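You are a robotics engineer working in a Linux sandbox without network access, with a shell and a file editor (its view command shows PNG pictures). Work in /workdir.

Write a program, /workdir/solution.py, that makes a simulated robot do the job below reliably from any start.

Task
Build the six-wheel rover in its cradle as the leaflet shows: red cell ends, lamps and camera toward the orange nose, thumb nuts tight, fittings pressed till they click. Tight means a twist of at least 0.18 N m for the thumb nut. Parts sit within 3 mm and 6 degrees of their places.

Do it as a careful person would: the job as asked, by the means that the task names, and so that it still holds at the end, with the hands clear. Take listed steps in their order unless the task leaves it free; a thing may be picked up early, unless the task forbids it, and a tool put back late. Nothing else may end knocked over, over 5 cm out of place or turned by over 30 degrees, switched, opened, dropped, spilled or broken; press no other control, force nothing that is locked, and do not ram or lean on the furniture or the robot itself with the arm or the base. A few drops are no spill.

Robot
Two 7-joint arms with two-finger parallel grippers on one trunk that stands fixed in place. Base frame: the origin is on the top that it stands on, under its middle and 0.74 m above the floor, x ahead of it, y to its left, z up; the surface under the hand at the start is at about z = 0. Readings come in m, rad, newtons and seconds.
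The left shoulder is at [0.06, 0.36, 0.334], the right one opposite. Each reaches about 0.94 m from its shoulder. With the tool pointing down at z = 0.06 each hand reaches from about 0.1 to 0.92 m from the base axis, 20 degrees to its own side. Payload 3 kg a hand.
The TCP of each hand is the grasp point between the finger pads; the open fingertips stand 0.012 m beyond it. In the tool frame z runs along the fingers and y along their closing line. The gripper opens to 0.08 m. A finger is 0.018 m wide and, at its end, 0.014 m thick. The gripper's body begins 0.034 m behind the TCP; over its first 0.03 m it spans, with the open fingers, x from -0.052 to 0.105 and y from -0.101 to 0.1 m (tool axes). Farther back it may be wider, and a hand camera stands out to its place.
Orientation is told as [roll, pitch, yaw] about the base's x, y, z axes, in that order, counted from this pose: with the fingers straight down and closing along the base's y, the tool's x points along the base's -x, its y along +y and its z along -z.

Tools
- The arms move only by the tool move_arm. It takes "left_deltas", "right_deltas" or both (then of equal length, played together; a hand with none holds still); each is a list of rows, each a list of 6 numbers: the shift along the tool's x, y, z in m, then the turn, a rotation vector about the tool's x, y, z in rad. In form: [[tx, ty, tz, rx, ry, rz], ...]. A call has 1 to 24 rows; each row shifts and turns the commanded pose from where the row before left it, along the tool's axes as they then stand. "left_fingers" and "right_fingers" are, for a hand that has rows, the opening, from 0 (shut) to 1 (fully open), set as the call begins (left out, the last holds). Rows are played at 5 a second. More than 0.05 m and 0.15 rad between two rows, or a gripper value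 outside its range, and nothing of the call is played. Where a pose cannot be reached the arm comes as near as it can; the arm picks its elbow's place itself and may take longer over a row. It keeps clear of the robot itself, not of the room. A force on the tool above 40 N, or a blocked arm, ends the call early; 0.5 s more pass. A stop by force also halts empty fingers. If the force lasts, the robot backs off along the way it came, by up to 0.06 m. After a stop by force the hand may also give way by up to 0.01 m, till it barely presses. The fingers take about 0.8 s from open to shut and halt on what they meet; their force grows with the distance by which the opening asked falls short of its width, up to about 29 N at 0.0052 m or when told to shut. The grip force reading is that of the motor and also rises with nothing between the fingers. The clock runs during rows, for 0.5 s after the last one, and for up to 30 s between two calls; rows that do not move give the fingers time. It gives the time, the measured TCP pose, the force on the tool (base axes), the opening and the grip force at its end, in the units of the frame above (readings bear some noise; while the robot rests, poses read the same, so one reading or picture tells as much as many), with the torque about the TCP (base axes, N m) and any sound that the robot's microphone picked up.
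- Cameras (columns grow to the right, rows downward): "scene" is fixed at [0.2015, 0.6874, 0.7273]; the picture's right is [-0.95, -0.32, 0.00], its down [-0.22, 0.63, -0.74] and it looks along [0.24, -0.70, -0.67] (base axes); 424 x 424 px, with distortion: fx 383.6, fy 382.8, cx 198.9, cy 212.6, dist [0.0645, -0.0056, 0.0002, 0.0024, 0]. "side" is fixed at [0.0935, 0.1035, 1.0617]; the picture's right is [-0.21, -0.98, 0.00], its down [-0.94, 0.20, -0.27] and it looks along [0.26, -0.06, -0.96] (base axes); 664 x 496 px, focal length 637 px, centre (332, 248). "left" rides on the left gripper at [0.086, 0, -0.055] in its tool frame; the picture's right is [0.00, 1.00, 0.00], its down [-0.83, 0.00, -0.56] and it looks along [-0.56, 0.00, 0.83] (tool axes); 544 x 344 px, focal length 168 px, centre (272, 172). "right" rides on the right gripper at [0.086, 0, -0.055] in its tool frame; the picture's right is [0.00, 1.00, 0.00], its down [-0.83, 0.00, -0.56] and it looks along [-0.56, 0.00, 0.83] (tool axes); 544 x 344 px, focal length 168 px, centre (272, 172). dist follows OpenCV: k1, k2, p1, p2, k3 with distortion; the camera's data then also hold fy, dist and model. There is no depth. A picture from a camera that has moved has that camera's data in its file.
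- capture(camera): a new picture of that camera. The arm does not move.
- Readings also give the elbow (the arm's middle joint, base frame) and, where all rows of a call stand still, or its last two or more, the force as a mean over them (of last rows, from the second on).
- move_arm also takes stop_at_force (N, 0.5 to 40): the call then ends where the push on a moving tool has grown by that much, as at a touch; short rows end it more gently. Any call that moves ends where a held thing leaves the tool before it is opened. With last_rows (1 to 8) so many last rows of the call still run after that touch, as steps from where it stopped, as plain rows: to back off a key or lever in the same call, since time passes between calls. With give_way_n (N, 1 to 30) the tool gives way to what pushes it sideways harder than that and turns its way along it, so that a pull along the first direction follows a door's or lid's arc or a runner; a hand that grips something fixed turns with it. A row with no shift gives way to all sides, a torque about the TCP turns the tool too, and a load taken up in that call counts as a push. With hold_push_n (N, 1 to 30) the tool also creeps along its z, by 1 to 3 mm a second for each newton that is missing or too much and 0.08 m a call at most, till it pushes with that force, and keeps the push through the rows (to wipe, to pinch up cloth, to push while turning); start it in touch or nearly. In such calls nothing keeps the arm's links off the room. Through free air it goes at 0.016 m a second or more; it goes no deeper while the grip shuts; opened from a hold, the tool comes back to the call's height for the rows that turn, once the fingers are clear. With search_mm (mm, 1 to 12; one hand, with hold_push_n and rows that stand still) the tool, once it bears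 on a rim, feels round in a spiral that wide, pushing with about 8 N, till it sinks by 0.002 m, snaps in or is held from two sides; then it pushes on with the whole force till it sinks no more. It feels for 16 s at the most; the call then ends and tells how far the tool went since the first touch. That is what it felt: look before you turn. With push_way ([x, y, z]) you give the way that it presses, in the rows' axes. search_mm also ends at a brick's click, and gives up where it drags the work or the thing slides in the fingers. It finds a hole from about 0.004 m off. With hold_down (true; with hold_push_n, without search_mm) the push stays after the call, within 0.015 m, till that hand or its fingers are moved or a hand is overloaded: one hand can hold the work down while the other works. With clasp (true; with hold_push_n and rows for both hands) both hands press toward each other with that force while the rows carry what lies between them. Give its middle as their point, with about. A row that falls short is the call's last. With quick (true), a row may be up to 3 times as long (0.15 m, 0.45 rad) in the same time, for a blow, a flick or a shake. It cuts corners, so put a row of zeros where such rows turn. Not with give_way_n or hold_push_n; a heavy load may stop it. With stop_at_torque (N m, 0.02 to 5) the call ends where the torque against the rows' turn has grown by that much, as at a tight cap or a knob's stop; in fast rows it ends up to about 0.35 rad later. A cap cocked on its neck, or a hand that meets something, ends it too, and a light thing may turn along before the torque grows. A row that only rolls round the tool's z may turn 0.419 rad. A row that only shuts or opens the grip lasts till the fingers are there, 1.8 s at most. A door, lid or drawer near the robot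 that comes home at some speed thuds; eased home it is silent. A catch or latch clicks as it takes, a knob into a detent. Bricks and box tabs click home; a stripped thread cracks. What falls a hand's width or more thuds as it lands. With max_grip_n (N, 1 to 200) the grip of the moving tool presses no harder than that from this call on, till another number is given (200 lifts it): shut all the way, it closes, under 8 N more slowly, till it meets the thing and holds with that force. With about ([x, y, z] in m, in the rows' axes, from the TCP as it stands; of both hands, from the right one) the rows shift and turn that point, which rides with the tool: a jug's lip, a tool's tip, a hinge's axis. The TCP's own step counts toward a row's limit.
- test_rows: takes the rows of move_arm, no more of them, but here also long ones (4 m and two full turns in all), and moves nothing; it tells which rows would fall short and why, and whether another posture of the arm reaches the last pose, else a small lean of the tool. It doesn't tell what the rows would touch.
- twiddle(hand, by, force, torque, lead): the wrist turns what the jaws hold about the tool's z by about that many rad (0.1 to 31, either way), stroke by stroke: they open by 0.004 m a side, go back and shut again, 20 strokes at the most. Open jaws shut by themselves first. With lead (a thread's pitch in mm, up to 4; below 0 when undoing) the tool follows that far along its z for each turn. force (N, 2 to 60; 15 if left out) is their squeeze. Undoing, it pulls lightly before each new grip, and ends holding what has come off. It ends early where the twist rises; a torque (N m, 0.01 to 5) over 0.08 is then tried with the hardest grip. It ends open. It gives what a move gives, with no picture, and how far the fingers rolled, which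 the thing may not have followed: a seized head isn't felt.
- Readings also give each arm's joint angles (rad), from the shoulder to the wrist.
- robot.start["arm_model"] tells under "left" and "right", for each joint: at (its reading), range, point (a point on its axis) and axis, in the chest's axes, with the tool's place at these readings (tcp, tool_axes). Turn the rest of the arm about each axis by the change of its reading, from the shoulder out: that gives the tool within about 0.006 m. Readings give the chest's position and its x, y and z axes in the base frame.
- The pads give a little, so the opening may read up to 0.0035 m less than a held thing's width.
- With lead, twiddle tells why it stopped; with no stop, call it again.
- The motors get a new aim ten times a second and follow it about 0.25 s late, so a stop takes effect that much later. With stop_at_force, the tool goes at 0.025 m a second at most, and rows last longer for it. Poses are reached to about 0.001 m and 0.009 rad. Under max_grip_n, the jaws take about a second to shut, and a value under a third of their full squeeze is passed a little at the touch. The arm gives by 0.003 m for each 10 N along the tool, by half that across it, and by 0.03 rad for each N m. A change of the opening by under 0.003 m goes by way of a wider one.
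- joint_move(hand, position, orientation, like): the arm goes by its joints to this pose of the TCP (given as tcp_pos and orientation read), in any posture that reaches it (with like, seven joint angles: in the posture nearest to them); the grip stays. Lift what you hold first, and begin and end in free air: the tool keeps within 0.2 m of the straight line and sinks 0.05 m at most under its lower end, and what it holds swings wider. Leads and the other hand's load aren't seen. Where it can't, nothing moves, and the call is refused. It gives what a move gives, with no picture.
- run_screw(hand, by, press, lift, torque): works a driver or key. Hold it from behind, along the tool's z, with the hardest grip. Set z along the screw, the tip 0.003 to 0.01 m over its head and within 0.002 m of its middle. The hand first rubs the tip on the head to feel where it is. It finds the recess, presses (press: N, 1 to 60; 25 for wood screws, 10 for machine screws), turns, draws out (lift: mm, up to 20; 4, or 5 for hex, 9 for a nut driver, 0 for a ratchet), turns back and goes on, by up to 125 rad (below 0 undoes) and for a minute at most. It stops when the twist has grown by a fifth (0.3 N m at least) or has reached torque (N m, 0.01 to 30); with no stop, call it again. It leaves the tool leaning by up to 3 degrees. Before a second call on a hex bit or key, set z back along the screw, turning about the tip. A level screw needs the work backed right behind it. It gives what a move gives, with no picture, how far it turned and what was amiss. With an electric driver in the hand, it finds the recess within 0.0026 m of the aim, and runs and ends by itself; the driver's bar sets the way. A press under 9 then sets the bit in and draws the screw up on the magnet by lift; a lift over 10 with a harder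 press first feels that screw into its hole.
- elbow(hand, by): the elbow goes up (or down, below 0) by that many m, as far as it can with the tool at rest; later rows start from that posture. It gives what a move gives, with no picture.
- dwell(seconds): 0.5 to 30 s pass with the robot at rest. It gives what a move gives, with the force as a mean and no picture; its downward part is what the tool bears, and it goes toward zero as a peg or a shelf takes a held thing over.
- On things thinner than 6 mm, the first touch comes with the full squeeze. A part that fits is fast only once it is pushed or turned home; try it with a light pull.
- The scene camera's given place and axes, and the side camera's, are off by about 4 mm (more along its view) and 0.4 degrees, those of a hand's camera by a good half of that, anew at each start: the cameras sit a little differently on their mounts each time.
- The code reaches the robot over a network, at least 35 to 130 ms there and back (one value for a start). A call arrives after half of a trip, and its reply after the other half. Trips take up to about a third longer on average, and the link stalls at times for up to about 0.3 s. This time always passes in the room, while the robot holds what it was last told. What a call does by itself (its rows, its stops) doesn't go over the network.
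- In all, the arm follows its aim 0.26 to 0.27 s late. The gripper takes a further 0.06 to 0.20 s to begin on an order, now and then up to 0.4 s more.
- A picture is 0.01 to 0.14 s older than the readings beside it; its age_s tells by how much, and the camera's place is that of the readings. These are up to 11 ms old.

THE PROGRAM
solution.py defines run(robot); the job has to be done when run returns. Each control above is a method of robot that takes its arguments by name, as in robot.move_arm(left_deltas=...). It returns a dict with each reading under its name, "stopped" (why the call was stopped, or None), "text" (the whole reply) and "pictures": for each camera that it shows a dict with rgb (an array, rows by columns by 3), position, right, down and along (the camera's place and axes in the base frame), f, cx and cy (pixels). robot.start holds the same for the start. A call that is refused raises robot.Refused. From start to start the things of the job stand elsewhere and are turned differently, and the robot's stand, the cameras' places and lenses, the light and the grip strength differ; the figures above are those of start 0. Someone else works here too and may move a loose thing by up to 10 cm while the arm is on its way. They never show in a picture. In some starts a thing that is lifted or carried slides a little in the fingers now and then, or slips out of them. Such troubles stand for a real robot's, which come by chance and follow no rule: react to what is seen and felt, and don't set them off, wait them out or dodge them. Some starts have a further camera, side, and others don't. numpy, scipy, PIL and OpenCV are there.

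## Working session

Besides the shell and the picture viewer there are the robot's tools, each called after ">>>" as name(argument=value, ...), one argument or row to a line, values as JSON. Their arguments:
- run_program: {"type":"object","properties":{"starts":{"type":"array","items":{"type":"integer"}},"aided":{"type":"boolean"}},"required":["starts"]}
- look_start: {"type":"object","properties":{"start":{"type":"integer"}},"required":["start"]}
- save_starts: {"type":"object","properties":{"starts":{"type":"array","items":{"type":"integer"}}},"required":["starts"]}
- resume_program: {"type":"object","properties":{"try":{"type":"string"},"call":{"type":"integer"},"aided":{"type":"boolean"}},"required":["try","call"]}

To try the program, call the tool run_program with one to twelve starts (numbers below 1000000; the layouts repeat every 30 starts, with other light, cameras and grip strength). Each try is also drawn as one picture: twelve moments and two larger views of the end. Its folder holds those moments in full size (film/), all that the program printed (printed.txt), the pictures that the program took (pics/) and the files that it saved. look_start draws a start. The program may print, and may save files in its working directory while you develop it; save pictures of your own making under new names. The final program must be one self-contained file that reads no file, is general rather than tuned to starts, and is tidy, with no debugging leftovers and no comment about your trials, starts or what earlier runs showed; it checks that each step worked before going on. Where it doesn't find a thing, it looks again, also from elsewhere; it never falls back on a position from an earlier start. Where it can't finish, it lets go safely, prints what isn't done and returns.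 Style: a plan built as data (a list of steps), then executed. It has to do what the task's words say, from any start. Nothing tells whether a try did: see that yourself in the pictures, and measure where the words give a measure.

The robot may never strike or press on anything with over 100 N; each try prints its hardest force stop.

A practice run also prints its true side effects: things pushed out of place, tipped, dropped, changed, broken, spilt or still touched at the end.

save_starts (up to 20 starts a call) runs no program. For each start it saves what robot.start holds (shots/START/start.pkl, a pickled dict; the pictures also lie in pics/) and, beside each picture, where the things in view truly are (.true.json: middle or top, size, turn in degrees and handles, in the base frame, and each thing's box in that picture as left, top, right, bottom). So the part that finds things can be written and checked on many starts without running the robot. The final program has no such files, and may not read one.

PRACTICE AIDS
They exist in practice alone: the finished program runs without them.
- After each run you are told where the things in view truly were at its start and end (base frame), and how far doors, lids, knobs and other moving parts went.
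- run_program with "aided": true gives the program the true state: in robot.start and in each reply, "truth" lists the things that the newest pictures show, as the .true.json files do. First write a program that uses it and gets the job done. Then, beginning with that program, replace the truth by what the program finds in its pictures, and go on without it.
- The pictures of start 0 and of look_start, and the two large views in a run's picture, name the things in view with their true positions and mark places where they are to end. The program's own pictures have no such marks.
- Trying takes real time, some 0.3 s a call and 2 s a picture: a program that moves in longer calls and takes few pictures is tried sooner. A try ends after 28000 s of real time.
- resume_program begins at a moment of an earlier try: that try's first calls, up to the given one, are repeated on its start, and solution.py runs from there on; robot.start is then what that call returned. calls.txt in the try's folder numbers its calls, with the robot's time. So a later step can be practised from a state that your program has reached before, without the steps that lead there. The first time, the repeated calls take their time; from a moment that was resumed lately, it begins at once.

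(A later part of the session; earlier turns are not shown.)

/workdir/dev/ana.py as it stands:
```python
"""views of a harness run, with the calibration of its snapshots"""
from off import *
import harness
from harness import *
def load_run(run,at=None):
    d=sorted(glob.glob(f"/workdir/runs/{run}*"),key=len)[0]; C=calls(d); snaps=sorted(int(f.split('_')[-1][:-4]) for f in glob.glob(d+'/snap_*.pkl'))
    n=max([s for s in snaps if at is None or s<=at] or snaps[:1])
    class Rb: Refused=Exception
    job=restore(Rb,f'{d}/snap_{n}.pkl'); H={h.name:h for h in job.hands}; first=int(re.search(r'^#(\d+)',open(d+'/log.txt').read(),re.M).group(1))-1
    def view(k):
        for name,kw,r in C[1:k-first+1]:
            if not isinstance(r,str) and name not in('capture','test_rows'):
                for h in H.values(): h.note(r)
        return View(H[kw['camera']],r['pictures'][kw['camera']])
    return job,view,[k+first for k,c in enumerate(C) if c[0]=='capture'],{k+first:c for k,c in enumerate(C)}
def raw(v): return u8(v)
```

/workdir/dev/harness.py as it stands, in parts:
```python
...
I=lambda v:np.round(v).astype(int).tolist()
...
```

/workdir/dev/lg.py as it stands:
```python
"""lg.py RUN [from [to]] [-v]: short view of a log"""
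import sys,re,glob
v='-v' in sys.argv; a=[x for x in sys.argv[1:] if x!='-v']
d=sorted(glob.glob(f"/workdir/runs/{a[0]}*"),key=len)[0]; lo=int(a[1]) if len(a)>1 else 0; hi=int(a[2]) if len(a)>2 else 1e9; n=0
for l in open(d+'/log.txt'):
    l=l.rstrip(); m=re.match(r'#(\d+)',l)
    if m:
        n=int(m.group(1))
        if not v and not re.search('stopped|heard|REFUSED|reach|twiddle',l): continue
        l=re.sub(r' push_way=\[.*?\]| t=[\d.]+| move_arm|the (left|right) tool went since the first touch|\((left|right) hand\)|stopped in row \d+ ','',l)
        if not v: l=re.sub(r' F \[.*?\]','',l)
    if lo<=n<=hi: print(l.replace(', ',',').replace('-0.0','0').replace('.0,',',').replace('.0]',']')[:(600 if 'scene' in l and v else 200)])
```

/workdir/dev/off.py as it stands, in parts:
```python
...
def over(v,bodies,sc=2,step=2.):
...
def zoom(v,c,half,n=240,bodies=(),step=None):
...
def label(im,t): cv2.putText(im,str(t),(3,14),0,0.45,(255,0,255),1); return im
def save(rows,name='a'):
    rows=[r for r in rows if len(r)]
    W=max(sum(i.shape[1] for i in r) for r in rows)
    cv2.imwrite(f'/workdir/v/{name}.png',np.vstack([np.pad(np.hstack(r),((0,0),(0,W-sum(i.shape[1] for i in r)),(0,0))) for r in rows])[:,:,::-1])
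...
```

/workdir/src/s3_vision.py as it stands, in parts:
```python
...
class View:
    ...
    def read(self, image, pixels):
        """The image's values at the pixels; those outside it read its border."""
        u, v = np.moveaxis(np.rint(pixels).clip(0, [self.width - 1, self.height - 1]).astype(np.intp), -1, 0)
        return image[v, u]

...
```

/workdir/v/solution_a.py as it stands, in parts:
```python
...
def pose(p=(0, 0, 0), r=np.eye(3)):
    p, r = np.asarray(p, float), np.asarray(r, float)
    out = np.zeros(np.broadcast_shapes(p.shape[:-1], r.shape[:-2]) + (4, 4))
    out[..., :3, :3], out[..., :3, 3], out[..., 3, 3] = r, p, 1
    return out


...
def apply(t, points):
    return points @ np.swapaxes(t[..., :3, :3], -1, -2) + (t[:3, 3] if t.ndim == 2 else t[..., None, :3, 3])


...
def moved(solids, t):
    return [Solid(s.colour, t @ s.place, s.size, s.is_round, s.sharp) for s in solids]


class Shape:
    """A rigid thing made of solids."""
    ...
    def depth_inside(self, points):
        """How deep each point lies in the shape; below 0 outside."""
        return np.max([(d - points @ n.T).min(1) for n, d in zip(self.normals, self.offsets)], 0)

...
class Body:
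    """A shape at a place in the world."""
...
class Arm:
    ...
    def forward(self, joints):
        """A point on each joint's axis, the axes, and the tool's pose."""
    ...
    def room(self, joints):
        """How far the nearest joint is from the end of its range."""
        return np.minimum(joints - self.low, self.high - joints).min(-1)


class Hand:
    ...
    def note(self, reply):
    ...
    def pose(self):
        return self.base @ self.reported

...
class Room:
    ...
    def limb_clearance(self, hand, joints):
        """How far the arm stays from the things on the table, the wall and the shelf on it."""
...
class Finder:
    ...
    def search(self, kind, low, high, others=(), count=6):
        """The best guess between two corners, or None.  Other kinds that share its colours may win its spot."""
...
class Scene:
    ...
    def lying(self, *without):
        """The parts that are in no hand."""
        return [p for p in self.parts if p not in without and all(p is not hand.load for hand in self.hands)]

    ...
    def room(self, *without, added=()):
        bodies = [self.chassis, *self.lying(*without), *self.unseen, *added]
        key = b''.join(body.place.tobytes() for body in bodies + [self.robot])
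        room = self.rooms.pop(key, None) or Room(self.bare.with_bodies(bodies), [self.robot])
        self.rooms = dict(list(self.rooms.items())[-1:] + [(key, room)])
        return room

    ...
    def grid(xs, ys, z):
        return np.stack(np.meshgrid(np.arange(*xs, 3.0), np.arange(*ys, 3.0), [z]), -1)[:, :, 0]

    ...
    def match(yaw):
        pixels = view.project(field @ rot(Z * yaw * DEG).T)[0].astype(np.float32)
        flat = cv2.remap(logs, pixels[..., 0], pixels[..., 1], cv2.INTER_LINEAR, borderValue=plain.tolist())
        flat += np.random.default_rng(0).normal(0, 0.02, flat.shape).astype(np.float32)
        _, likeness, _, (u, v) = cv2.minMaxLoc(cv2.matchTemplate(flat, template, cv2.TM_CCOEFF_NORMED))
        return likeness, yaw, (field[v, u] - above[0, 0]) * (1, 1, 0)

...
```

View /workdir/v/a.png

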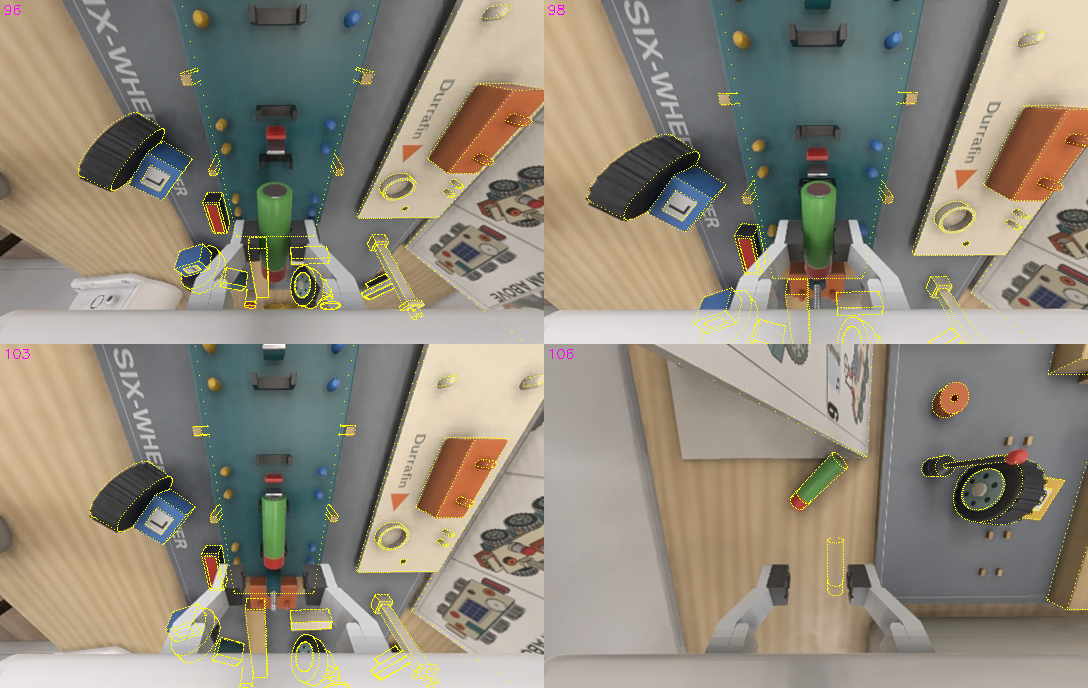

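```bash
cd /workdir/dev; python - <<'E'
from ana import *
import dataclasses
job,view,pics,C=load_run('037_start21',100)
ks=[k for k in pics if 103<k<260]
sc=job.scene
B=Body(Shape([box('stand',205,(205,385),(0,5))]+moved([box('paper', 210, (0, 297), (-3, 0))], pose((0, 208.8, 7.6), rot(60 * DEG * X)))),pose())
V={k:view(k) for k in ks}
for k,v in V.items(): print(k,v.eye.round(0),end='; ')
sel=sorted(ks,key=lambda k:V[k].eye[0])[:2]+sorted(ks,key=lambda k:-V[k].eye[1])[:1]+[106]
grid([label(over(V[k],[B],1),k) for k in sel],2)
E
```

```text
106 [-236.  262.  187.]; 109 [-350.  260.  142.]; 118 [-243.  284.  243.]; 120 [-241.  285.  272.]; 122 [-391.  196.  205.]; 124 [-237.  265.  186.]; 127 [-349.  262.  142.]; 131 [-311.  138.   96.]; 134 [-162.  134.  183.]; 144 [-244.  287.  187.]; 146 [-245.  286.  272.]; 148 [-392.  199.  205.]; 150 [-237.  265.  186.]; 153 [-349.  263.  143.]; 157 [-309.  138.   95.]; 160 [-160.  134.  181.]; 164 [-384.  263.   94.]; 167 [-237.  264.  273.]; 169 [-385.  177.  205.]; 171 [-237.  264.  187.]; 174 [-350.  262.  141.]; 183 [-243.  287.  186.]; 185 [-242.  287.  270.]; 187 [-391.  199.  205.]; 189 [-234.  267.  190.]; 192 [-349.  264.  146.]; 201 [-243.  287.  179.]; 203 [-243.  286.  274.]; 205 [-391.  199.  204.]; 207 [-236.  266.  187.]; 210 [-348.  264.  145.]; 215 [-263.  239.  161.]; 222 [-320.  266.  226.]; 225 [-161.  134.  183.]; 228 [218.  88. 220.]; 230 [ 74.  87. 186.]; 233 [ 91. 147. 183.]; 248 [-329.  152.  150.]; 255 [-315.  271.  228.]; 257 [-234.  270.  274.]; 259 [-232.   97.  205.]; 
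```

View /workdir/v/a.png

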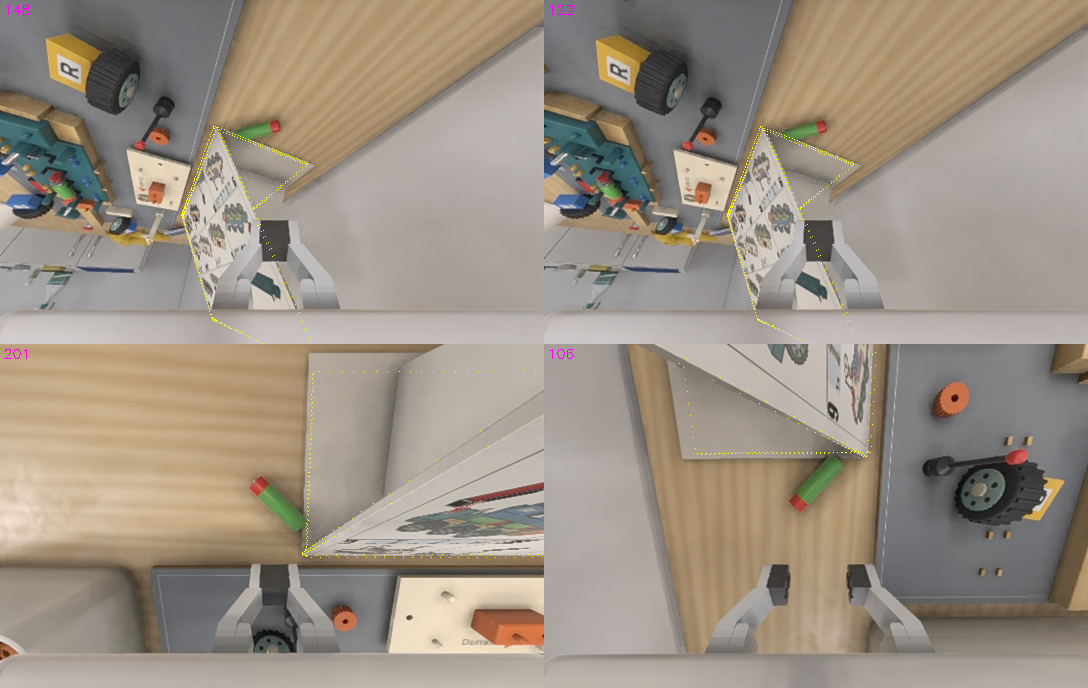

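```bash
cd /workdir/dev; python - <<'E'
from ana import *
job,view,pics,C=load_run('037_start21',100)
B=Body(Shape([box('stand',210,(209,398),(0,4))]+moved([box('paper', 210, (0, 297), (-3, 0))], pose((0, 208.8, 7.6), rot(60 * DEG * X)))+[box('w',140,(230,360),(4,40))]),pose())
V={k:view(k) for k in (164,109,201,106)}
rows=[]
for c in ((-210,398,0),(-210,215,0)):
    rows.append([label(zoom(v,np.array(c,float),35,260,[B],step=3),k) for k,v in V.items()])
rows.append([label(zoom(v,np.array((-180,310,30),float),130,260,[B],step=6),k) for k,v in V.items()])
save(rows)
E
```

```text
(no output)
```

View /workdir/v/a.png

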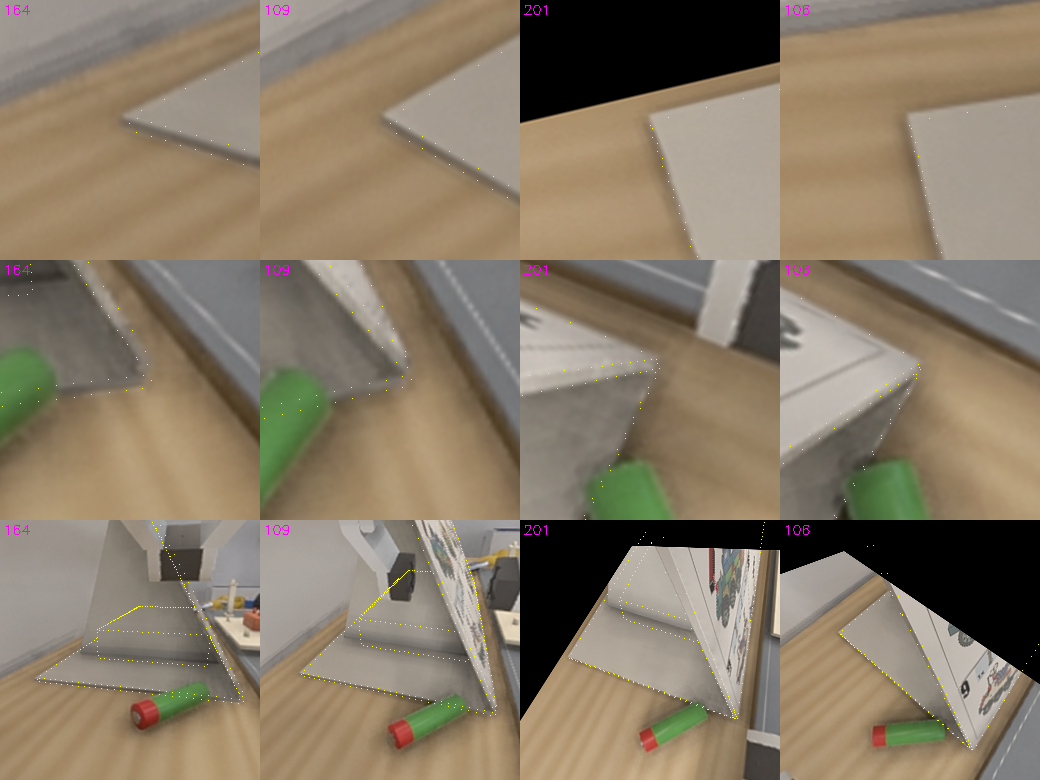

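```bash
cd /workdir; cat src/s8_finding.py; cat dev/plan.py
```

```text
from s7_kinds import *  # SECTION

# ======================================================================================
# Finding the parts.  A pose is judged by how much better its colours explain the
# pictures than what is known to be there already.
# ======================================================================================

FULL_MARK = 100     # of a pixel that has the part's colour and not the background's
CONVINCING = 0.5    # merit of a guess


def colour_misfits(logs):
    """For each colour and pixel, by how much that colour fits worse than the best one."""
    costs = np.empty((len(PALETTE) + 1,) + logs.shape[:2], np.float32)
    for cost, (rgb, *spreads) in zip(costs, PALETTE.values()):
        mean = np.log(rgb)
        strength, brightness = unit(mean - mean.mean() + [0.01, 0, -0.01]), np.full(3, 1 / 3)
        paling = 0.3 * np.linalg.norm(mean - mean.mean()) * brightness
        axes = np.array([brightness, strength + paling, np.cross(unit([1, 1, 1]), strength)]) / np.array(spreads)[:, None]
        off = cv2.transform(logs, np.c_[axes, -axes @ mean])
        cost[:] = 4.5 * cv2.log(1 + cv2.transform(off * off, np.full((1, 3), 1 / 6))) + 0.6 * np.log(spreads).sum()
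    costs[-1] = costs[:-1].min(0)
    return ((costs - costs[-1]) * (FULL_MARK / 2.5)).clip(0, 2 * FULL_MARK).astype(np.uint8)


class Sight:
    """A picture beside what is known to be in it."""

    def __init__(self, view, bodies):
        self.view, self.to_camera = view, inv(view.camera)
        self.cover = np.zeros(view.free.shape, np.float32)
        self.expected = np.full(view.free.shape, len(COLOURS), np.uint8)
        self.add(bodies)

    def add(self, bodies):
        view = self.view
        nearness, index = view.draw(bodies)
        nearer = nearness > self.cover
        self.cover[nearer] = nearness[nearer]
        self.expected[nearer] = colour_numbers([s for body in bodies for s in body.shape.solids])[index[nearer]]
        if view.misfits is None:
            logs = np.log(view.rgb + np.float32(4))
            plain = view.free & np.isin(self.expected, [COLOURS.index(c) for c in ('grey', 'table', 'wood', 'teal', 'cream')])
            nominal = np.log([rgb for rgb, *_ in PALETTE.values()])
            light = np.median(logs[plain][::5] - nominal[self.expected[plain][::5]], 0) if plain.any() else np.zeros(3)
            view.misfits = colour_misfits(logs - light.astype(np.float32))
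        border = cv2.morphologyEx(self.expected, cv2.MORPH_GRADIENT, np.ones((3, 3), np.uint8)) > 0
        self.unexplained = np.take_along_axis(view.misfits, self.expected[None], 0)[0].clip(0, FULL_MARK) * ~border

    def marks(self, colours, v, u):
        return (self.unexplained[v, u].astype(np.int16) - self.view.misfits[colours, v, u]).clip(-FULL_MARK) / np.float32(FULL_MARK)

    def spot(self, points):
        """For points in the camera's frame: row, column, depth, and whether nothing hides them."""
        pixels, depth = self.view.pixels(points)
        u = (pixels[..., 0] + 0.5).clip(0, self.view.width - 1).astype(np.intp)
        v = (pixels[..., 1] + 0.5).clip(0, self.view.height - 1).astype(np.intp)
        return v, u, depth, self.view.free[v, u] & (self.cover[v, u] * (depth - 3) < 1) & (depth > 20)

    def shows(self, point, radius):
        """How well the picture shows a ball at the point: the share that is in sight over the distance."""
        around = point + radius * 0.7 * DIRECTIONS[:100:3]
        return self.spot(apply(self.to_camera, around))[3].mean() / np.linalg.norm(self.view.camera[:3, 3] - point)

    def score(self, kind, poses):
        """For each pose, the sum of the marks over the pixels that the part would show in, and their number."""
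        points, colours, shown = kind.samples
        seen_from = (self.to_camera @ poses).astype(np.float32)
        eyes = inv(seen_from)[:, :3, 3] - kind.middle
        v, u, depth, visible = self.spot(apply(seen_from, points))
        areas = shown[(eyes @ DIRECTIONS.T).argmax(1)] * visible * (self.view.focal / depth.clip(20)) ** 2
        return np.array([(areas * self.marks(colours, v, u)).sum(1), areas.sum(1)])

    def favours(self, kind, a, b):
        """The marks for pose a less those for pose b, over the pixels in which the two differ."""
        (near_a, in_a), (near_b, in_b) = (self.view.draw([Body(kind.shape, place)]) for place in (a, b))
        colours = np.r_[colour_numbers(kind.solids), len(COLOURS) + 1]
        differ = cv2.erode((colours[in_a] != colours[in_b]).view(np.uint8), np.ones((2, 2), np.uint8)) > 0
        differ &= self.view.free & (self.cover < np.maximum(near_a, near_b))
        for_a, for_b = (self.marks(colours[index[differ & (index >= 0)]], *np.nonzero(differ & (index >= 0))).sum()
                        for index in (in_a, in_b))
        return for_a - for_b

    def belies(self, part):
        """Whether the part should show plainly, and other colours show in its place."""
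        points, colours, shown = part.kind.samples
        seen_from = self.to_camera @ part.place
        v, u, depth, visible = self.spot(apply(seen_from, points))
        areas = shown[(DIRECTIONS @ (inv(seen_from)[:3, 3] - part.kind.middle)).argmax()] * (colours < len(COLOURS))
        pixels = areas * visible * (self.view.focal / depth.clip(20)) ** 2
        plain = pixels.sum() > 140 and (areas * visible).sum() > 0.6 * areas.sum()
        return plain and np.average(self.view.misfits[colours, v, u].clip(0, FULL_MARK), weights=pixels) > 0.7 * FULL_MARK

    def tally(self, kind, place):
        """Sums over the pixels that the part would show in, most of them colour by colour."""
        nearness, index = self.view.draw([Body(kind.shape, place)])
        outline = (index >= 0) & self.view.free
        v, u = np.nonzero(outline & (self.cover * (1 - 3 * nearness) < nearness))
        colours = colour_numbers(kind.solids)[index[v, u]]
        marks, misfits = self.marks(colours, v, u), self.view.misfits[colours, v, u].clip(0, FULL_MARK) / FULL_MARK
        inner, outer = (cv2.dilate((index >= 0).view(np.uint8), np.ones((n, n), np.uint8)) for n in (3, 9))
        around = self.marks(kind.shares.argmax(), *np.nonzero((outer > inner) & self.view.free)).clip(0)
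        return dict(areas=np.bincount(colours, None, len(COLOURS) + 1), misfits=np.bincount(colours, misfits, len(COLOURS) + 1),
                    marks=marks.sum(), gains=marks.clip(0).sum(), outline=outline.sum(), around=len(around), spill=around.sum())


@dataclass
class Guess:
    """A pose that a part may have."""
    kind: Kind
    place: np.ndarray
    score: float        # by which guesses from the same pictures are ranked
    match: float        # how well the colours fit, 0 to 1
    support: float      # the share of its edges that were found
    lead: float = 0.0   # by how many pixels it beats the same outline the other way round

    @property
    def merit(self):
        return self.match * self.support


class Finder:
    """Finds parts in some pictures, lying on the given ground."""

    def __init__(self, sights, ground):
        self.sights, self.ground, self.random = sights, ground, np.random.default_rng(0)

    def likely_spots(self, kind, low, high, count):
        """Places between two corners at which the pictures show the kind's colours."""
        grid = np.stack(np.meshgrid(*(np.arange(a, b, 4.0) for a, b in zip(low, high)), [0], indexing='ij'), -1)[:, :, 0]
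        grid[..., 2] = self.ground.at(grid)
        present, size, seen = np.nonzero(kind.shares)[0], max(4, int(kind.radius / 3)), 0
        for height in (8, 20, 32):
            marks, weights = 0, 1e-3
            for sight in self.sights:
                v, u, depth, visible = sight.spot(apply(sight.to_camera, grid + height * Z))
                marks = marks + sight.marks(present[:, None, None], v, u).clip(-0.4) * visible / depth
                weights = weights + visible / depth
            seen = np.maximum(seen, ndimage.uniform_filter((marks / weights).clip(0), (1, size, size)))
        merit = (seen ** 0.5 * kind.shares[present, None, None] ** 0.3).sum(0) * (grid[..., 2] < 100)
        grid[..., 2] += min(0.55 * kind.radius, 22)
        spots = []
        for i, j in sorted(np.argwhere((merit == ndimage.maximum_filter(merit, size + 2)) & (merit > 0)), key=lambda ij: -merit[tuple(ij)]):
            if len(spots) < count and all(np.linalg.norm(grid[i, j] - spot) > 15 for spot in spots):
                spots.append(grid[i, j])
        return spots

    def sights_of(self, point, radius, count=5):
        ranked = sorted(((sight.shows(point, radius), k) for k, sight in enumerate(self.sights)), reverse=True)
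        return [self.sights[k] for quality, k in ranked[:count] if quality > 0]

    def climb(self, kind, poses, sights, shift, turn, rounds, keep):
        """The best of the poses, each bettered by random steps that grow smaller, and their scores."""
        def judge(candidates):
            candidates = self.ground.lowered(candidates, kind.feet)
            marks, area = sum(sight.score(kind, candidates) for sight in sights)
            return candidates, marks - kind.oddness(candidates) * area

        poses, scores = judge(poses)
        turn = turn * min(1, 45 / kind.radius)
        for k in range(rounds):
            best = np.argsort(-scores)[:max(3, round(keep * 0.8 ** k))]
            poses, scores, n = poses[best], scores[best], len(best) * 14
            steps = self.random.normal(size=(n, 6)) * (self.random.random((n, 6)) < (0.7, 0.7, 0, 0.35, 0.35, 0.6)) * 0.78 ** k
            parents = np.repeat(poses, 14, 0)
            middles = parents[:, :3, :3] @ kind.middle + parents[:, :3, 3]
            children, marks = judge(pose(middles + steps[:, :3] * shift, rot(steps[:, 3:] * turn)) @ pose(-middles) @ parents)
            fittest = marks.reshape(-1, 14).argmax(1) + 14 * np.arange(len(best))
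            better = marks[fittest] > scores
            poses[better], scores[better] = children[fittest[better]], marks[fittest[better]]
        return poses[np.argsort(-scores)], np.sort(scores)[::-1]

    def rough(self, kind, spot, sights):
        """Good poses near the spot, of all ways to lie, and their scores."""
        ways = [rot(Z * yaw) @ up_to_z(up) for up in kind.rests for yaw in np.arange(24) * np.pi / 12]
        ways = np.resize(ways, (max(2 * len(ways), 450), 3, 3))
        ways = np.r_[ways, Rotation.random(100, self.random).as_matrix()]
        middles = spot + self.random.normal(size=(len(ways), 3)) * 0.25 * kind.radius
        return self.climb(kind, pose(middles - ways @ kind.marker, ways), sights, 0.15 * kind.radius, 0.2, 9, 24)

    def judged(self, kind, place, sights, support, doubt=0.0):
        tallies = [sight.tally(kind, place) for sight in sights]
        sums = {key: sum(tally[key] for tally in tallies) for key in tallies[0]}
        area, main = max(sums['areas'].sum(), 1), kind.shares > 0.15
        tests = [1.3 - 1.3 * (sums['misfits'] / (sums['areas'] + 0.05 * area)).max(),   # each colour is the right one
                 0.5 + (3 * sums['areas'][:-1][main] / area / kind.shares[main]).min(),     # no main colour is turned away
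                 5 * sums['gains'] / area,                                              # it explains something new
                 1.3 - 1.5 * sums['spill'] / max(sums['around'], 1),                    # its colour ends where it ends
                 2 * area / max(sums['outline'], 1)]                                    # it is not hidden
        score = sums['marks'] + (0.3 * support - kind.oddness(place) - doubt) * area
        return Guess(kind, place, score, np.clip(tests, 0, 1).prod(), support)

    def polish(self, kind, place, sights):
        """The guess that the edges in the pictures make of a pose that is nearly right."""
        def fitted(start, lift, lean, reaches):
            lowest = kind.feet[np.argsort(kind.feet @ start[2, :3])[:4]].mean(0)
            belief = stiffness_at(inv(start) @ pose(apply(start, lowest)), (6, 6, lift), (lean, lean, 8))
            return fit_edges(Body(kind.shape, start), [s.view for s in sights], [s.cover for s in sights], belief, reaches)

        place, _ = fitted(self.ground.lowered(place[None], kind.feet)[0], 2, 8, (4, 3, 2))
        as_seen, at_rest = self.ground.lowered(place[None], kind.feet)[0], self.ground.toppled(place[None], kind.feet, kind.balance)[0]
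        unsteady = gap(as_seen, at_rest)[1] > 0.08
        place, support = fitted(at_rest, 0.3, 2, (3, 2, 1.5, 1.5))
        guesses = [self.judged(kind, place, sights, support)]
        if unsteady:
            place, support = fitted(as_seen, 0.3, 8, (2, 1.5, 1.5))
            guesses.append(self.judged(kind, place, sights, support, doubt=0.03))
        return max(guesses, key=lambda guess: guess.score)

    def best_way_round(self, kind, poses, sights):
        """The best guess among the poses and the other ways round of the first of them."""
        finalists = []
        for place in self.climb(kind, np.r_[poses, poses[0] @ kind.look_alikes], sights, 2.0, 0.1, 5, 28)[0]:
            if len(finalists) < 4 and all(kind.apart(place, other)[1] > 0.5 for other in finalists):
                finalists.append(place)
        best = max((self.polish(kind, place, sights) for place in finalists), key=lambda guess: guess.score)
        for last in (False, True):
            leads = [sum(sight.favours(kind, best.place, best.place @ flip) for sight in sights) for flip in kind.flips]
            best.lead = min(leads, default=np.inf)
            if best.lead >= 0 or last:
                return best
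            best = self.polish(kind, best.place @ kind.flips[np.argmin(leads)], sights)

    def search(self, kind, low, high, others=(), count=6):
        """The best guess between two corners, or None.  Other kinds that share its colours may win its spot."""
        tries, best = [], None
        for spot in self.likely_spots(kind, low, high, count):
            sights = self.sights_of(spot, kind.radius)
            if sights:
                poses, scores = self.rough(kind, spot, sights)
                area = sum(sight.score(kind, poses[:1])[1, 0] for sight in sights)
                tries.append((scores[0] / (area + 300), scores[0], poses, sights))
        rivals = [k for k in dict.fromkeys(others) if k is not kind and np.minimum(k.shares, kind.shares).sum() > 0.2]
        for _, score, poses, sights in sorted(tries, key=lambda t: -t[0])[:3]:
            guesses = [self.best_way_round(kind, poses, sights)]
            for rival in rivals:
                rival_poses, scores = self.rough(rival, apply(poses[0], kind.marker), sights)
                if scores[0] > 0.9 * score:
                    guesses.append(self.best_way_round(rival, rival_poses, sights))
            guess = max(guesses, key=lambda g: g.score)
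            best = guess if best is None or guess.merit > best.merit else best
            if best.merit > CONVINCING:
                break
        return best
"""plays the plan offline on recorded scenes"""
from ana import *
K={k.name:k for k in CONTENTS}
SN={1:'030_start1',3:'030_start3',5:'027_start5',6:'028_start6',0:'030_start0',2:'030_start2',4:'030_start4',11:'030_start11',14:'030_start14',20:'030_start20'}
for d in sorted(glob.glob('/workdir/runs/0[3-9][2-9]_start*')+glob.glob('/workdir/runs/0[4-9][01]_start*')):
    if glob.glob(d+'/snap_*') and open(d+'/log.txt').read(3)=='#1 ': SN[int(d.split('start')[-1])%30]=os.path.basename(d)
DET={int(f.split('start')[-1][:-4]):f for f in glob.glob('/workdir/v/det_*.pkl')}
ALL=sorted(set(SN)|set(DET))
def setup(n):
    class Rb: start=pickle.load(open(f'/workdir/shots/{n%30}/start.pkl','rb'))
    job=Job(Rb); sc=job.scene; sc.unseen=[]
    for h in job.hands: h.base=inv(station(n))
    if n in SN:
        d='/workdir/runs/'+SN[n]; old=restore(Rb,f"{d}/snap_{min(int(f.split('_')[-1][:-4]) for f in glob.glob(d+'/snap_*'))}.pkl").scene.parts
        sc.parts=[Part(p.kind.shape,p.place,p.kind) for p in old]
    else: sc.parts=[Part(K[a].shape,T,K[a]) for a,T in pickle.load(open(DET[n],'rb'))]
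    sc.missing=[]; return job
def play(n,verbose):
    job=setup(n); sc,mv=job.scene,job.mover; T0=time.time(); line=[]; txt=[]
    Bs=lambda p:I(apply(inv(job.hands[0].base),p.middle)[:2])
    class Fake(Handler):
        def take(s,p,c):
            h=c.hand; h.load,h.held,h.width,h.opening=p,inv(c.tool)@c.place,c.width,c.width; h.reported=inv(h.base)@c.tool; h.joints=c.joints
            txt.append(f'[{p.kind.name if p.kind is not st.kind else ""} {h.name[0]} {Bs(p)} c={c.cost:.1f} t{tl(c.tool):.0f} w={c.width:.0f} s{mv.spare_in_posture(h,c.joints[None])[0]:.0f}]')
        def lift(s,*a): pass
        def put_down(s,h,c): k=h.load.kind; u=c.place[2,:3]; rs=(k.rests@k.turns[:,:3,:3]).reshape(-1,3); r=rs[(rs@u).argmax()]; R=c.place[:3,:3]@rot(np.cross(r,u)/np.sinc(np.arccos((r@u).clip(-1,1))/np.pi)); txt.append("TIP"*int(r@u<0.99)); P=pose(apply(c.place,k.middle)-R@k.middle,R); h.load.place=shifted(P,Z*(apply(c.place,k.cloud)[:,2].min()-apply(P,k.cloud)[:,2].min())); txt.append(f'put {Bs(h.load)} t{tl(c.tool):.0f}'); h.load=None
        def shove(s,p,c): a=Bs(p); p.place=c.place; txt.append(f'SHOVE {p.kind.name} {c.hand.name[0]} {a}->{Bs(p)} c={c.cost:.1f} t{tl(c.tool):.0f}')
        def build_in(s,h,st,pl): c=pl.fitting(h); txt.append(f'fit {c.cost:.1f} t{tl(c.tool):.0f}'); h.load.place,h.load.step=sc.seat(st),st; h.load=None
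    job.handler=Fake(mv,sc); job.lookout.inspect=lambda p:True; job.secure=lambda *a:False
    def nothing(*a): raise Trouble('missing')
    job.lookout.search_table=nothing
    for st in PLAN:
        t=time.time(); txt.clear()
        for k in range(7):
            try: job.advance(st)
            except Trouble as e: txt.append(f'TROUBLE {e}'); k=9; break
            if st not in job.not_done(): break
        if st in job.not_done():
            txt.append('FAILED'); k=9
            for h in job.hands: h.load=None
            p=[p for p in sc.loose() if p.kind is st.kind]; p=p[0] if p else sc.parts.append(Part(st.kind.shape,pose(),st.kind)) or sc.parts[-1]; p.place,p.step=sc.seat(st),st
        s=' '.join(txt); line.append(str(k))
        if verbose or k>2 or "SHOVE" in s or "TIP" in s or max(map(float,re.findall(r'c=([\d.]+)',s)),default=0)>5: print(f' {n} {st.kind.name} {time.time()-t:.0f}s',s)
    print(n,''.join(line),'%.0fs'%(time.time()-T0),flush=True)
if __name__=='__main__':
    for r in map(int,sys.argv[2:] or ALL): play(r,sys.argv[1]=='v')
```

```bash
cd /workdir/dev; python ../dev/lg.py 037_start1 384 392 -v | cut -c1-220; python - <<'E'
from ana import *
for run,at,n in (('037_start0',245,248),('037_start1',386,389)):
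    job,view,pics,C=load_run(run,at); sc=job.scene
    h=job.hands[1]; h.note(C[n][2]); T=h.pose
    print(run,T.round(2),h.torque,h.force, C[n][2]['right_elbow'])
    P=apply(T,PALM_POINTS)
    for b,name in [(p,p.kind.name) for p in sc.lying()]+[(Body(Shape([s]),pose()),s.colour) for s in sc.furniture.shape.solids]:
        d=-b.shape.depth_inside(apply(inv(b.place),P))
        if d.min()<30: print(' ',name,d.min().round(1),PALM_POINTS[d.argmin()],P[d.argmin()])
    pts,ax,_=h.arm.forward(h.joints[None]); print(apply(h.base,pts[0]).round(0), sc.room().limb_clearance(h,h.joints[None]), h.joints)
job,view,pics,C=load_run('037_start0',245); sc=job.scene
B=Body(Shape([box('bin', (-642, -402), (-115, 195), (0, 91))]),pose())
grid([label(over(view(k),[B],1),k) for k in (247,309,313,317)],2)
E
```

```text
#384 right=2 stop_at_force=8.0 -> [348.1,51.5,135.3] F [0,1,-0.1] op 77.7
#385 pic 109 right
  fit seat sup 0.79 [-1.4,-0.6,-0.1,-0.2,0,0.1]
  height -0.1
!! Done: step 6,deck at x = 0 mm.
== #385 step 7,thumb nut at x = 96 mm cpu 93
  route via 1
#386 joint_move  -> [444.8,138.9,260.4] F [-1,-0.1,-0.6] op 77.7
#387 joint_move  -> [470.3,263.7,92.9] F [-0.2,-0.3,0] op 77.7
#388 right=3 -> [470.4,265.3,56.8] F [-0.3,0.6,0.7] op 77.7 the right forearm leant on something,up to 25 N | : the arm was blocked (forearm on something outside); the commanded pose is now the measur
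#389 right=1 stop_at_force=8.0 -> [469.1,264,91.4] F [0.3,0.7,0] op 77.7 the right forearm leant on something,up to 8 N
!! Going on without that: the right hand did not arrive (stopped in row 3 (right hand): the arm was blocked (forearm on something outside); the commanded pose is now the measured one)
  route via 1
#390 joint_move  -> [549.5,264.5,172.7] F [0,-0.6,-1.2] op 77.7
#391 joint_move  -> [509.2,285.6,92.7] F [0.3,-0.1,0.4] op 77.7
#392 pic 110 right
  route via 1
037_start0 [[  -0.67   -0.71   -0.21 -290.8 ]
 [  -0.74    0.63    0.24  207.36]
 [  -0.03    0.31   -0.95   82.1 ]
 [   0.      0.      0.      1.  ]] [-0.04  0.   -0.01] [-0.2 -0.2  0.9] [0.2482, -0.1061, 0.4175]
  whip 2.4 [ -5.25 -83.18 -34.  ] [-220.92  150.97   88.39]
[[ 359. -291.  334.]
 [ 359. -291.  334.]
 [ 136. -130.  490.]
 [ 105. -104.  418.]
 [-177.  113.  251.]
 [-177.  113.  251.]
 [-270.  183.  176.]] [107.74] [ 0.95  1.06 -0.03  1.17 -0.06  0.61  1.71]
037_start1 [[  -0.36    0.87   -0.35 -213.91]
 [   0.61    0.5     0.61  119.63]
 [   0.71    0.     -0.71   91.4 ]
 [   0.      0.      0.      1.  ]] [-0.   -0.02 -0.03] [-0.7  0.3  0. ] [0.1113, -0.064, 0.4614]
[[ 410. -290.  334.]
 [ 410. -290.  334.]
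 [ 149. -294.  512.]
 [ 112. -241.  461.]
 [ -59.   12.  214.]
 [ -59.   12.  214.]
 [-179.   58.  163.]] [53.24] [ 1.59  0.97 -0.71  1.78 -0.36 -0.11 -1.98]
```

View /workdir/v/a.png

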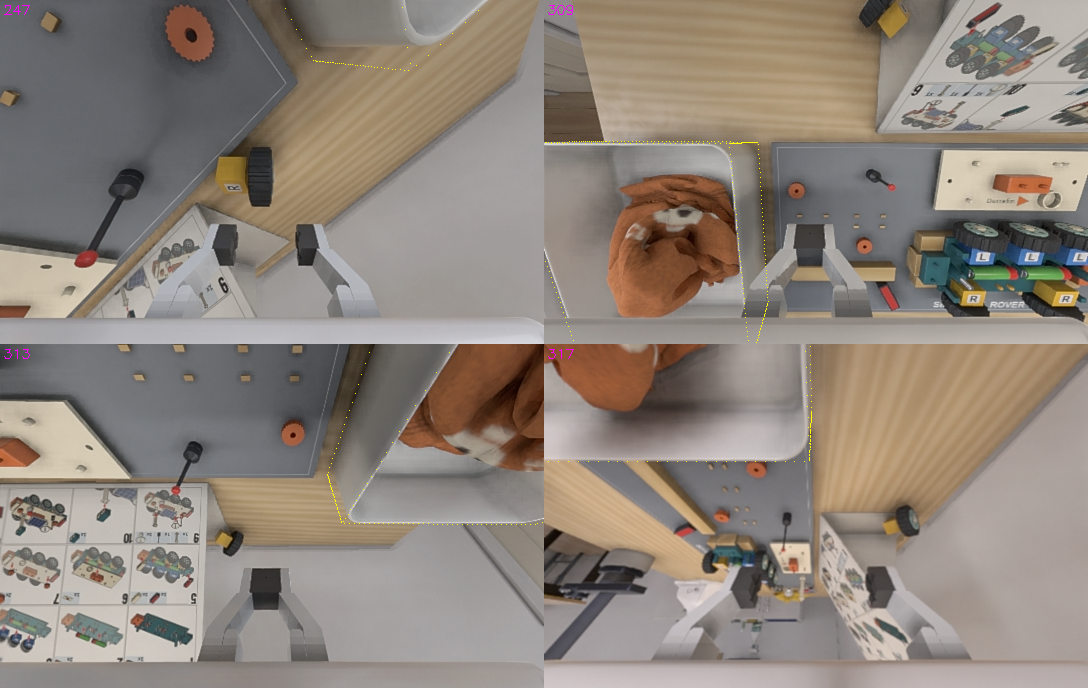

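```bash
cd /workdir/dev; grep -h "leant" ../runs/0*/log.txt | cut -c1-170 | head; python - <<'E'
from ana import *
job,view,pics,C=load_run('037_start1',386); sc=job.scene
h=job.hands[1]; h.note(C[388][2]); T=h.pose
pts,ax,_=h.arm.forward(h.joints[None]); print(apply(h.base,pts[0]).round(0)); print(ax[0]@h.base[:3,:3].T, sc.room().limb_clearance(h,h.joints[None]), h.joints)
for p in sc.lying(): print(p.kind.name,I(p.middle),int(apply(p.place,p.kind.cloud)[:,2].max()),end='; ')
print()
for h in job.hands:
    pts,ax,_=h.arm.forward(PARKED[None]); print(pts[0].round(0),ax[0].round(2))
E
```

```text
#23 t=34.3 joint_move  -> [531.4, 187.0, 179.9] F [-0.2, -0.2, -0.5] op 80.1 the left wrist leant on something, up to 91 N | hardest press of base, trunk or arm so far: 9
#388 t=669.8 move_arm right=3 -> [470.4, 265.3, 56.8] F [-0.3, 0.6, 0.7] op 77.7 the right forearm leant on something, up to 25 N | stopped in row 3 (right hand): the arm
#389 t=671.9 move_arm right=1 stop_at_force=8.0 -> [469.1, 264.0, 91.4] F [0.3, 0.7, 0.0] op 77.7 the right forearm leant on something, up to 8 N
[[ 410. -290.  334.]
 [ 410. -290.  334.]
 [ 133. -292.  487.]
 [ 102. -238.  432.]
 [ -59.   15.  180.]
 [ -59.   15.  180.]
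 [-180.   60.  128.]]
[[-0.   -0.    1.  ]
 [ 0.01 -1.   -0.  ]
 [-0.88 -0.01  0.48]
 [-0.31 -0.76 -0.57]
 [-0.22  0.64 -0.74]
 [ 0.   -0.75 -0.66]
 [-0.36  0.61 -0.71]] [18.84] [ 1.58  1.07 -0.71  1.74 -0.33 -0.14 -1.95]
deck [0, 0, 81] 98; blue wheel [-70, 47, 47] 75; blue wheel [0, 48, 47] 75; blue wheel [70, 48, 47] 75; yellow wheel [71, -47, 47] 75; yellow wheel [1, -48, 47] 75; yellow wheel [-69, -48, 47] 75; cell [40, 0, 49] 57; cell [-40, 0, 49] 57; camera [413, 163, 11] 22; thumb nut [-335, 124, 17] 24; thumb nut [-251, 186, 17] 24; dish [181, -113, 33] 55; lamp bar [128, 0, 57] 65; mast [180, 150, 55] 100; bumper [-128, -1, 56] 64; canister [236, 186, 26] 42; whip [-222, 144, 49] 87; solar panel [217, 49, 19] 31; 
[[  60.  360.  334.]
 [  60.  360.  334.]
 [-222.  360.  477.]
 [-184.  360.  551.]
 [ 144.  360.  767.]
 [ 144.  360.  767.]
 [ 236.  360.  664.]] [[ 0.    0.   -1.  ]
 [-0.    1.    0.  ]
 [ 0.89 -0.   -0.45]
 [ 0.    1.   -0.  ]
 [-0.93 -0.   -0.36]
 [-0.    1.    0.  ]
 [-0.04 -0.    1.  ]]
[[  60. -360.  334.]
 [  60. -360.  334.]
 [-222. -360.  477.]
 [-184. -360.  551.]
 [ 144. -360.  767.]
 [ 144. -360.  767.]
 [ 236. -360.  664.]] [[ 0.    0.    1.  ]
 [-0.    1.    0.  ]
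 [-0.89  0.    0.45]
 [-0.    1.   -0.  ]
 [ 0.93  0.    0.36]
 [-0.    1.   -0.  ]
 [ 0.04 -0.   -1.  ]]
```

```bash
cd /workdir; python - <<'E'
import glob,re,collections
S=collections.defaultdict(list)
for f in sorted(glob.glob('runs/03[57]_*/log.txt')):
    L=open(f).read().split('\n')
    for i,l in enumerate(L):
        if l.startswith('!! Done'):
            k=re.match(r'!! Done: step \d+, (.*) at',l).group(1).split()[-1]
            j=i-1
            if L[j].startswith('  height'):
                S[k].append((float(re.search(r'sup ([\d.]+)',L[j-1]).group(1)),float(L[j].split()[1])))
for k,v in S.items(): print(k,'sup',sorted(s for s,_ in v)[:8],'h',min(h for _,h in v),max(h for _,h in v))
E
grep -h "height" runs/03[57]_*/log.txt | awk '{print ($2=="inf")?"inf":($2<2?"ok":"high")}' | sort | uniq -c; grep -B1 "height inf" runs/03[57]_*/log.txt | grep sup | cut -c1-100; cat src/s3_vision.py | sed -n 95,193p
```

```text
cell sup [0.83, 0.87, 0.88, 0.88, 0.89, 0.89, 0.9, 0.9] h -0.7 0.6
wheel sup [0.49, 0.61, 0.61, 0.61, 0.62, 0.62, 0.63, 0.63] h -0.5 1.7
bumper sup [0.76, 0.84, 0.86, 0.91, 0.92, 0.96, 0.96, 0.97] h 0.5 1.2
bar sup [0.88, 0.9, 0.9, 0.92, 0.95, 0.95, 0.96, 0.96] h 0.2 0.8
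deck sup [0.72, 0.72, 0.73, 0.77, 0.79, 0.79, 0.8, 0.81] h -0.2 0.5
nut sup [0.65, 0.68, 0.68, 0.7, 0.72, 0.72, 0.74, 0.74] h -1.0 1.0
canister sup [0.82, 0.88, 0.89, 0.9, 0.91, 0.91, 0.91, 0.92] h -0.6 0.4
panel sup [0.82, 0.84, 0.85, 0.85, 0.85, 0.86, 0.87, 0.87] h 0.1 0.6
dish sup [0.76, 0.78, 0.82, 0.82, 0.83, 0.85, 0.86, 0.88] h -0.2 1.4
whip sup [0.66, 0.69, 0.77, 0.82, 0.83, 0.83, 0.86, 0.87] h -0.3 0.7
mast sup [0.36, 0.74, 0.75, 0.75, 0.76, 0.77, 0.82, 0.82] h 0.0 0.6
camera sup [0.84, 0.85, 0.85, 0.88, 0.89, 0.93, 0.94, 0.94] h 0.1 1.0
      9 high
      3 inf
    264 ok
runs/037_start19/log.txt-  fit seat sup 0.12 [0.1, 0.8, 0.0, -0.8, -0.1, -0.1]
runs/037_start19/log.txt-  fit seat sup 0.38 [-1.2, -1.9, 0.6, 0.9, -0.2, 0.8]
runs/037_start4/log.txt-  fit seat sup 0.34 [-0.1, 0.4, -1.4, 2.5, -0.3, 0.6]
        origin = eye[:3, 3]
        step = spacing * np.linalg.norm(origin - shape.centres, axis=1).clip(60).mean() / self.focal
        points, tangents, owner = shape.outline(origin, step)
        pixels, depth = self.pixels(apply(inv(eye), points))
        keep = np.nonzero((depth > 20) & self.read(self.free, pixels) & (self.read(cover, pixels) * (depth - 4) < 1))[0]
        away = points[keep] - origin
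        keep = keep[shape.cast(origin, unit(away))[0] > np.linalg.norm(away, axis=1) - 0.8]
        points, tangents, owner, pixels = points[keep], tangents[keep], owner[keep], pixels[keep]
        across = self.across(inv(eye), points, tangents)
        sides = [shape.cast(origin, self.rays(pixels + s * across) @ eye[:3, :3].T)[1:] for s in (-2.5, -1.2, 1.2, 2.5)]
        colours = np.array([s.colour for s in shape.solids] + ['none'])
        far_a, near_a, near_b, far_b = (colours[solid] for solid, _ in sides)
        crease = (sides[1][1] * sides[2][1]).sum(1) < 0.5
        keep = (((sides[1][0] == owner) | (sides[2][0] == owner)) & ((near_a != near_b) | crease)
                & (far_a == near_a) & (far_b == near_b))
        return points[keep], tangents[keep], np.where(near_a != near_b, 1.0, 0.5)[keep]

    def across(self, to_camera, points, tangents):
        along = unit(self.pixels(apply(to_camera, points + 0.1 * tangents))[0] - self.pixels(apply(to_camera, points))[0])
        return np.c_[-along[:, 1], along[:, 0]]

    def edge_rows(self, to_camera, edges, reach):
        """For each edge point: how it moves with the camera's seat (6) and with the thing (6), how far off
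        the picture's edge lies, how clear that is, and its weight."""
        points, tangents, weights = edges
        seen = apply(to_camera, points)
        (pixels, depth), across = self.pixels(seen), self.across(to_camera, points, tangents)
        slope = np.c_[across, -(across * seen[:, :2]).sum(1) / depth] * (self.focal / depth)[:, None]
        own = slope @ to_camera[:3, :3]
        miss, clear = self.nearest_edge(pixels, across, reach)
        return np.c_[-slope, np.cross(slope, seen), own, np.cross(points, own), miss, clear, weights]

    def nearest_edge(self, pixels, across, reach):
        """How far across from each pixel the picture has an edge, and how clear that edge is (0 to 1)."""
        steps = np.arange(-reach - 1.5, reach + 1.6, 0.5)
        grid = pixels[:, None] + steps[:, None] * across[:, None]
        profile = 0
        for aside in (-0.8, 0, 0.8):
            at = (grid + aside * np.c_[across[:, 1], -across[:, 0]][:, None]).astype(np.float32)
            profile = profile + cv2.remap(self.rgb, at[..., 0], at[..., 1], cv2.INTER_CUBIC) / 3
        profile = profile.clip(1, 255)
        level = profile.mean((1, 2), keepdims=True)
        light = level * (profile / level) ** 2.2 / 2.2
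        slope, steps = np.linalg.norm(light[:, 4:] - light[:, :-4], axis=2), steps[2:-2]
        peak = (slope[:, 1:-1] > slope[:, 2:]) & (slope[:, 1:-1] >= slope[:, :-2])
        merit = peak * slope[:, 1:-1] ** 0.7 * np.exp(-0.5 * (steps[1:-1] / (0.6 * reach)) ** 2)
        row, best = np.arange(len(pixels)), merit.argmax(1) + 1
        a, b, c = (slope[row, best + k] for k in (-1, 0, 1))
        return (steps[best] + 0.25 * (a - c) / np.minimum(a - 2 * b + c, -1e-6),
                (merit.max(1) > 0) * np.clip((b - 4) / 20, 0, 1))


def stiffness(shift, turn):
    """The weight of a belief that a pose is right within so many mm and degrees."""
    return np.diag(1 / np.r_[np.broadcast_to(shift, 3), np.broadcast_to(turn, 3) * DEG] ** 2)


def stiffness_at(pivot, shift, turn):
    """The same for a belief about a frame that is fixed to the thing at the pivot."""
    r, p = pivot[:3, :3].T, pivot[:3, 3]
    to_pivot = np.block([[r, -r @ np.cross(np.eye(3), p)], [np.zeros((3, 3)), r]])
    return to_pivot.T @ stiffness(shift, turn) @ to_pivot


def robust_step(rows, prior, drift, reach):
    """The correction that fits most of the measured edges, and the share of them that it fits."""
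    jacobian, (miss, clear, weights) = rows[:, :-3], rows[:, -3:].T
    step = np.zeros(len(prior))
    for width in (0.8, 0.6, 0.4, 0.3, 0.3):
        w = clear * weights / (1 + ((miss - jacobian @ step) / (width * reach)) ** 2) ** 2
        step = np.linalg.solve(jacobian.T @ (jacobian * w[:, None]) + prior, jacobian.T @ (w * miss) - prior @ drift)
    return step, np.average((np.abs(miss - jacobian @ step) < 0.7) * np.minimum(1, 4 * clear), weights=weights)


def fit_edges(body, views, covers, belief, reaches=(4, 3, 2, 1.5), spacing=2.0):
    """The body's place that best matches the pictures' edges, and the share of its edges that were found."""
    place, support, edges, drawn_at = body.place, 0.0, None, None
    for reach in reaches:
        if drawn_at is None or np.any(np.array(gap(drawn_at, place)) > (2, 0.06)):
            edges, drawn_at = [v.edges_of(Body(body.shape, place), c, spacing) for v, c in zip(views, covers)], place
        rows = [v.edge_rows(inv(v.camera) @ place, e, reach)[:, 6:] for v, e in zip(views, edges) if len(e[0])]
        if not rows:
            break
        step, support = robust_step(np.concatenate(rows), belief, untwist(inv(body.place) @ place), reach)
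        place = place @ twist(step)
    return place, support


def calibrate(hand, views, shape):
    """Corrects the seat of the hand's camera, and the hand's idea of the world, from pictures of the shape
    that stands at the world's origin.  Returns the share of edges that were found."""
    prior = linalg.block_diag(stiffness(5, 0.4), stiffness((20, 20, 0.001), (0.001, 0.001, 5)))
    for k, reach in enumerate((8, 8, 6, 6, 4, 4, 3, 3, 2, 2, 1.5, 1.5)):
        if k % 4 == 0:
            edges = [v.edges_of(Body(shape, pose()), np.zeros(v.free.shape), 3) for v in views]
        rows = [v.edge_rows(inv(v.camera), e, reach) for v, e in zip(views, edges) if len(e[0])]
        step, support = robust_step(np.concatenate(rows), prior, np.r_[untwist(hand.mount_error), np.zeros(6)], reach)
        hand.mount_error, hand.base = hand.mount_error @ twist(step[:6]), inv(twist(step[6:])) @ hand.base
    return support
```

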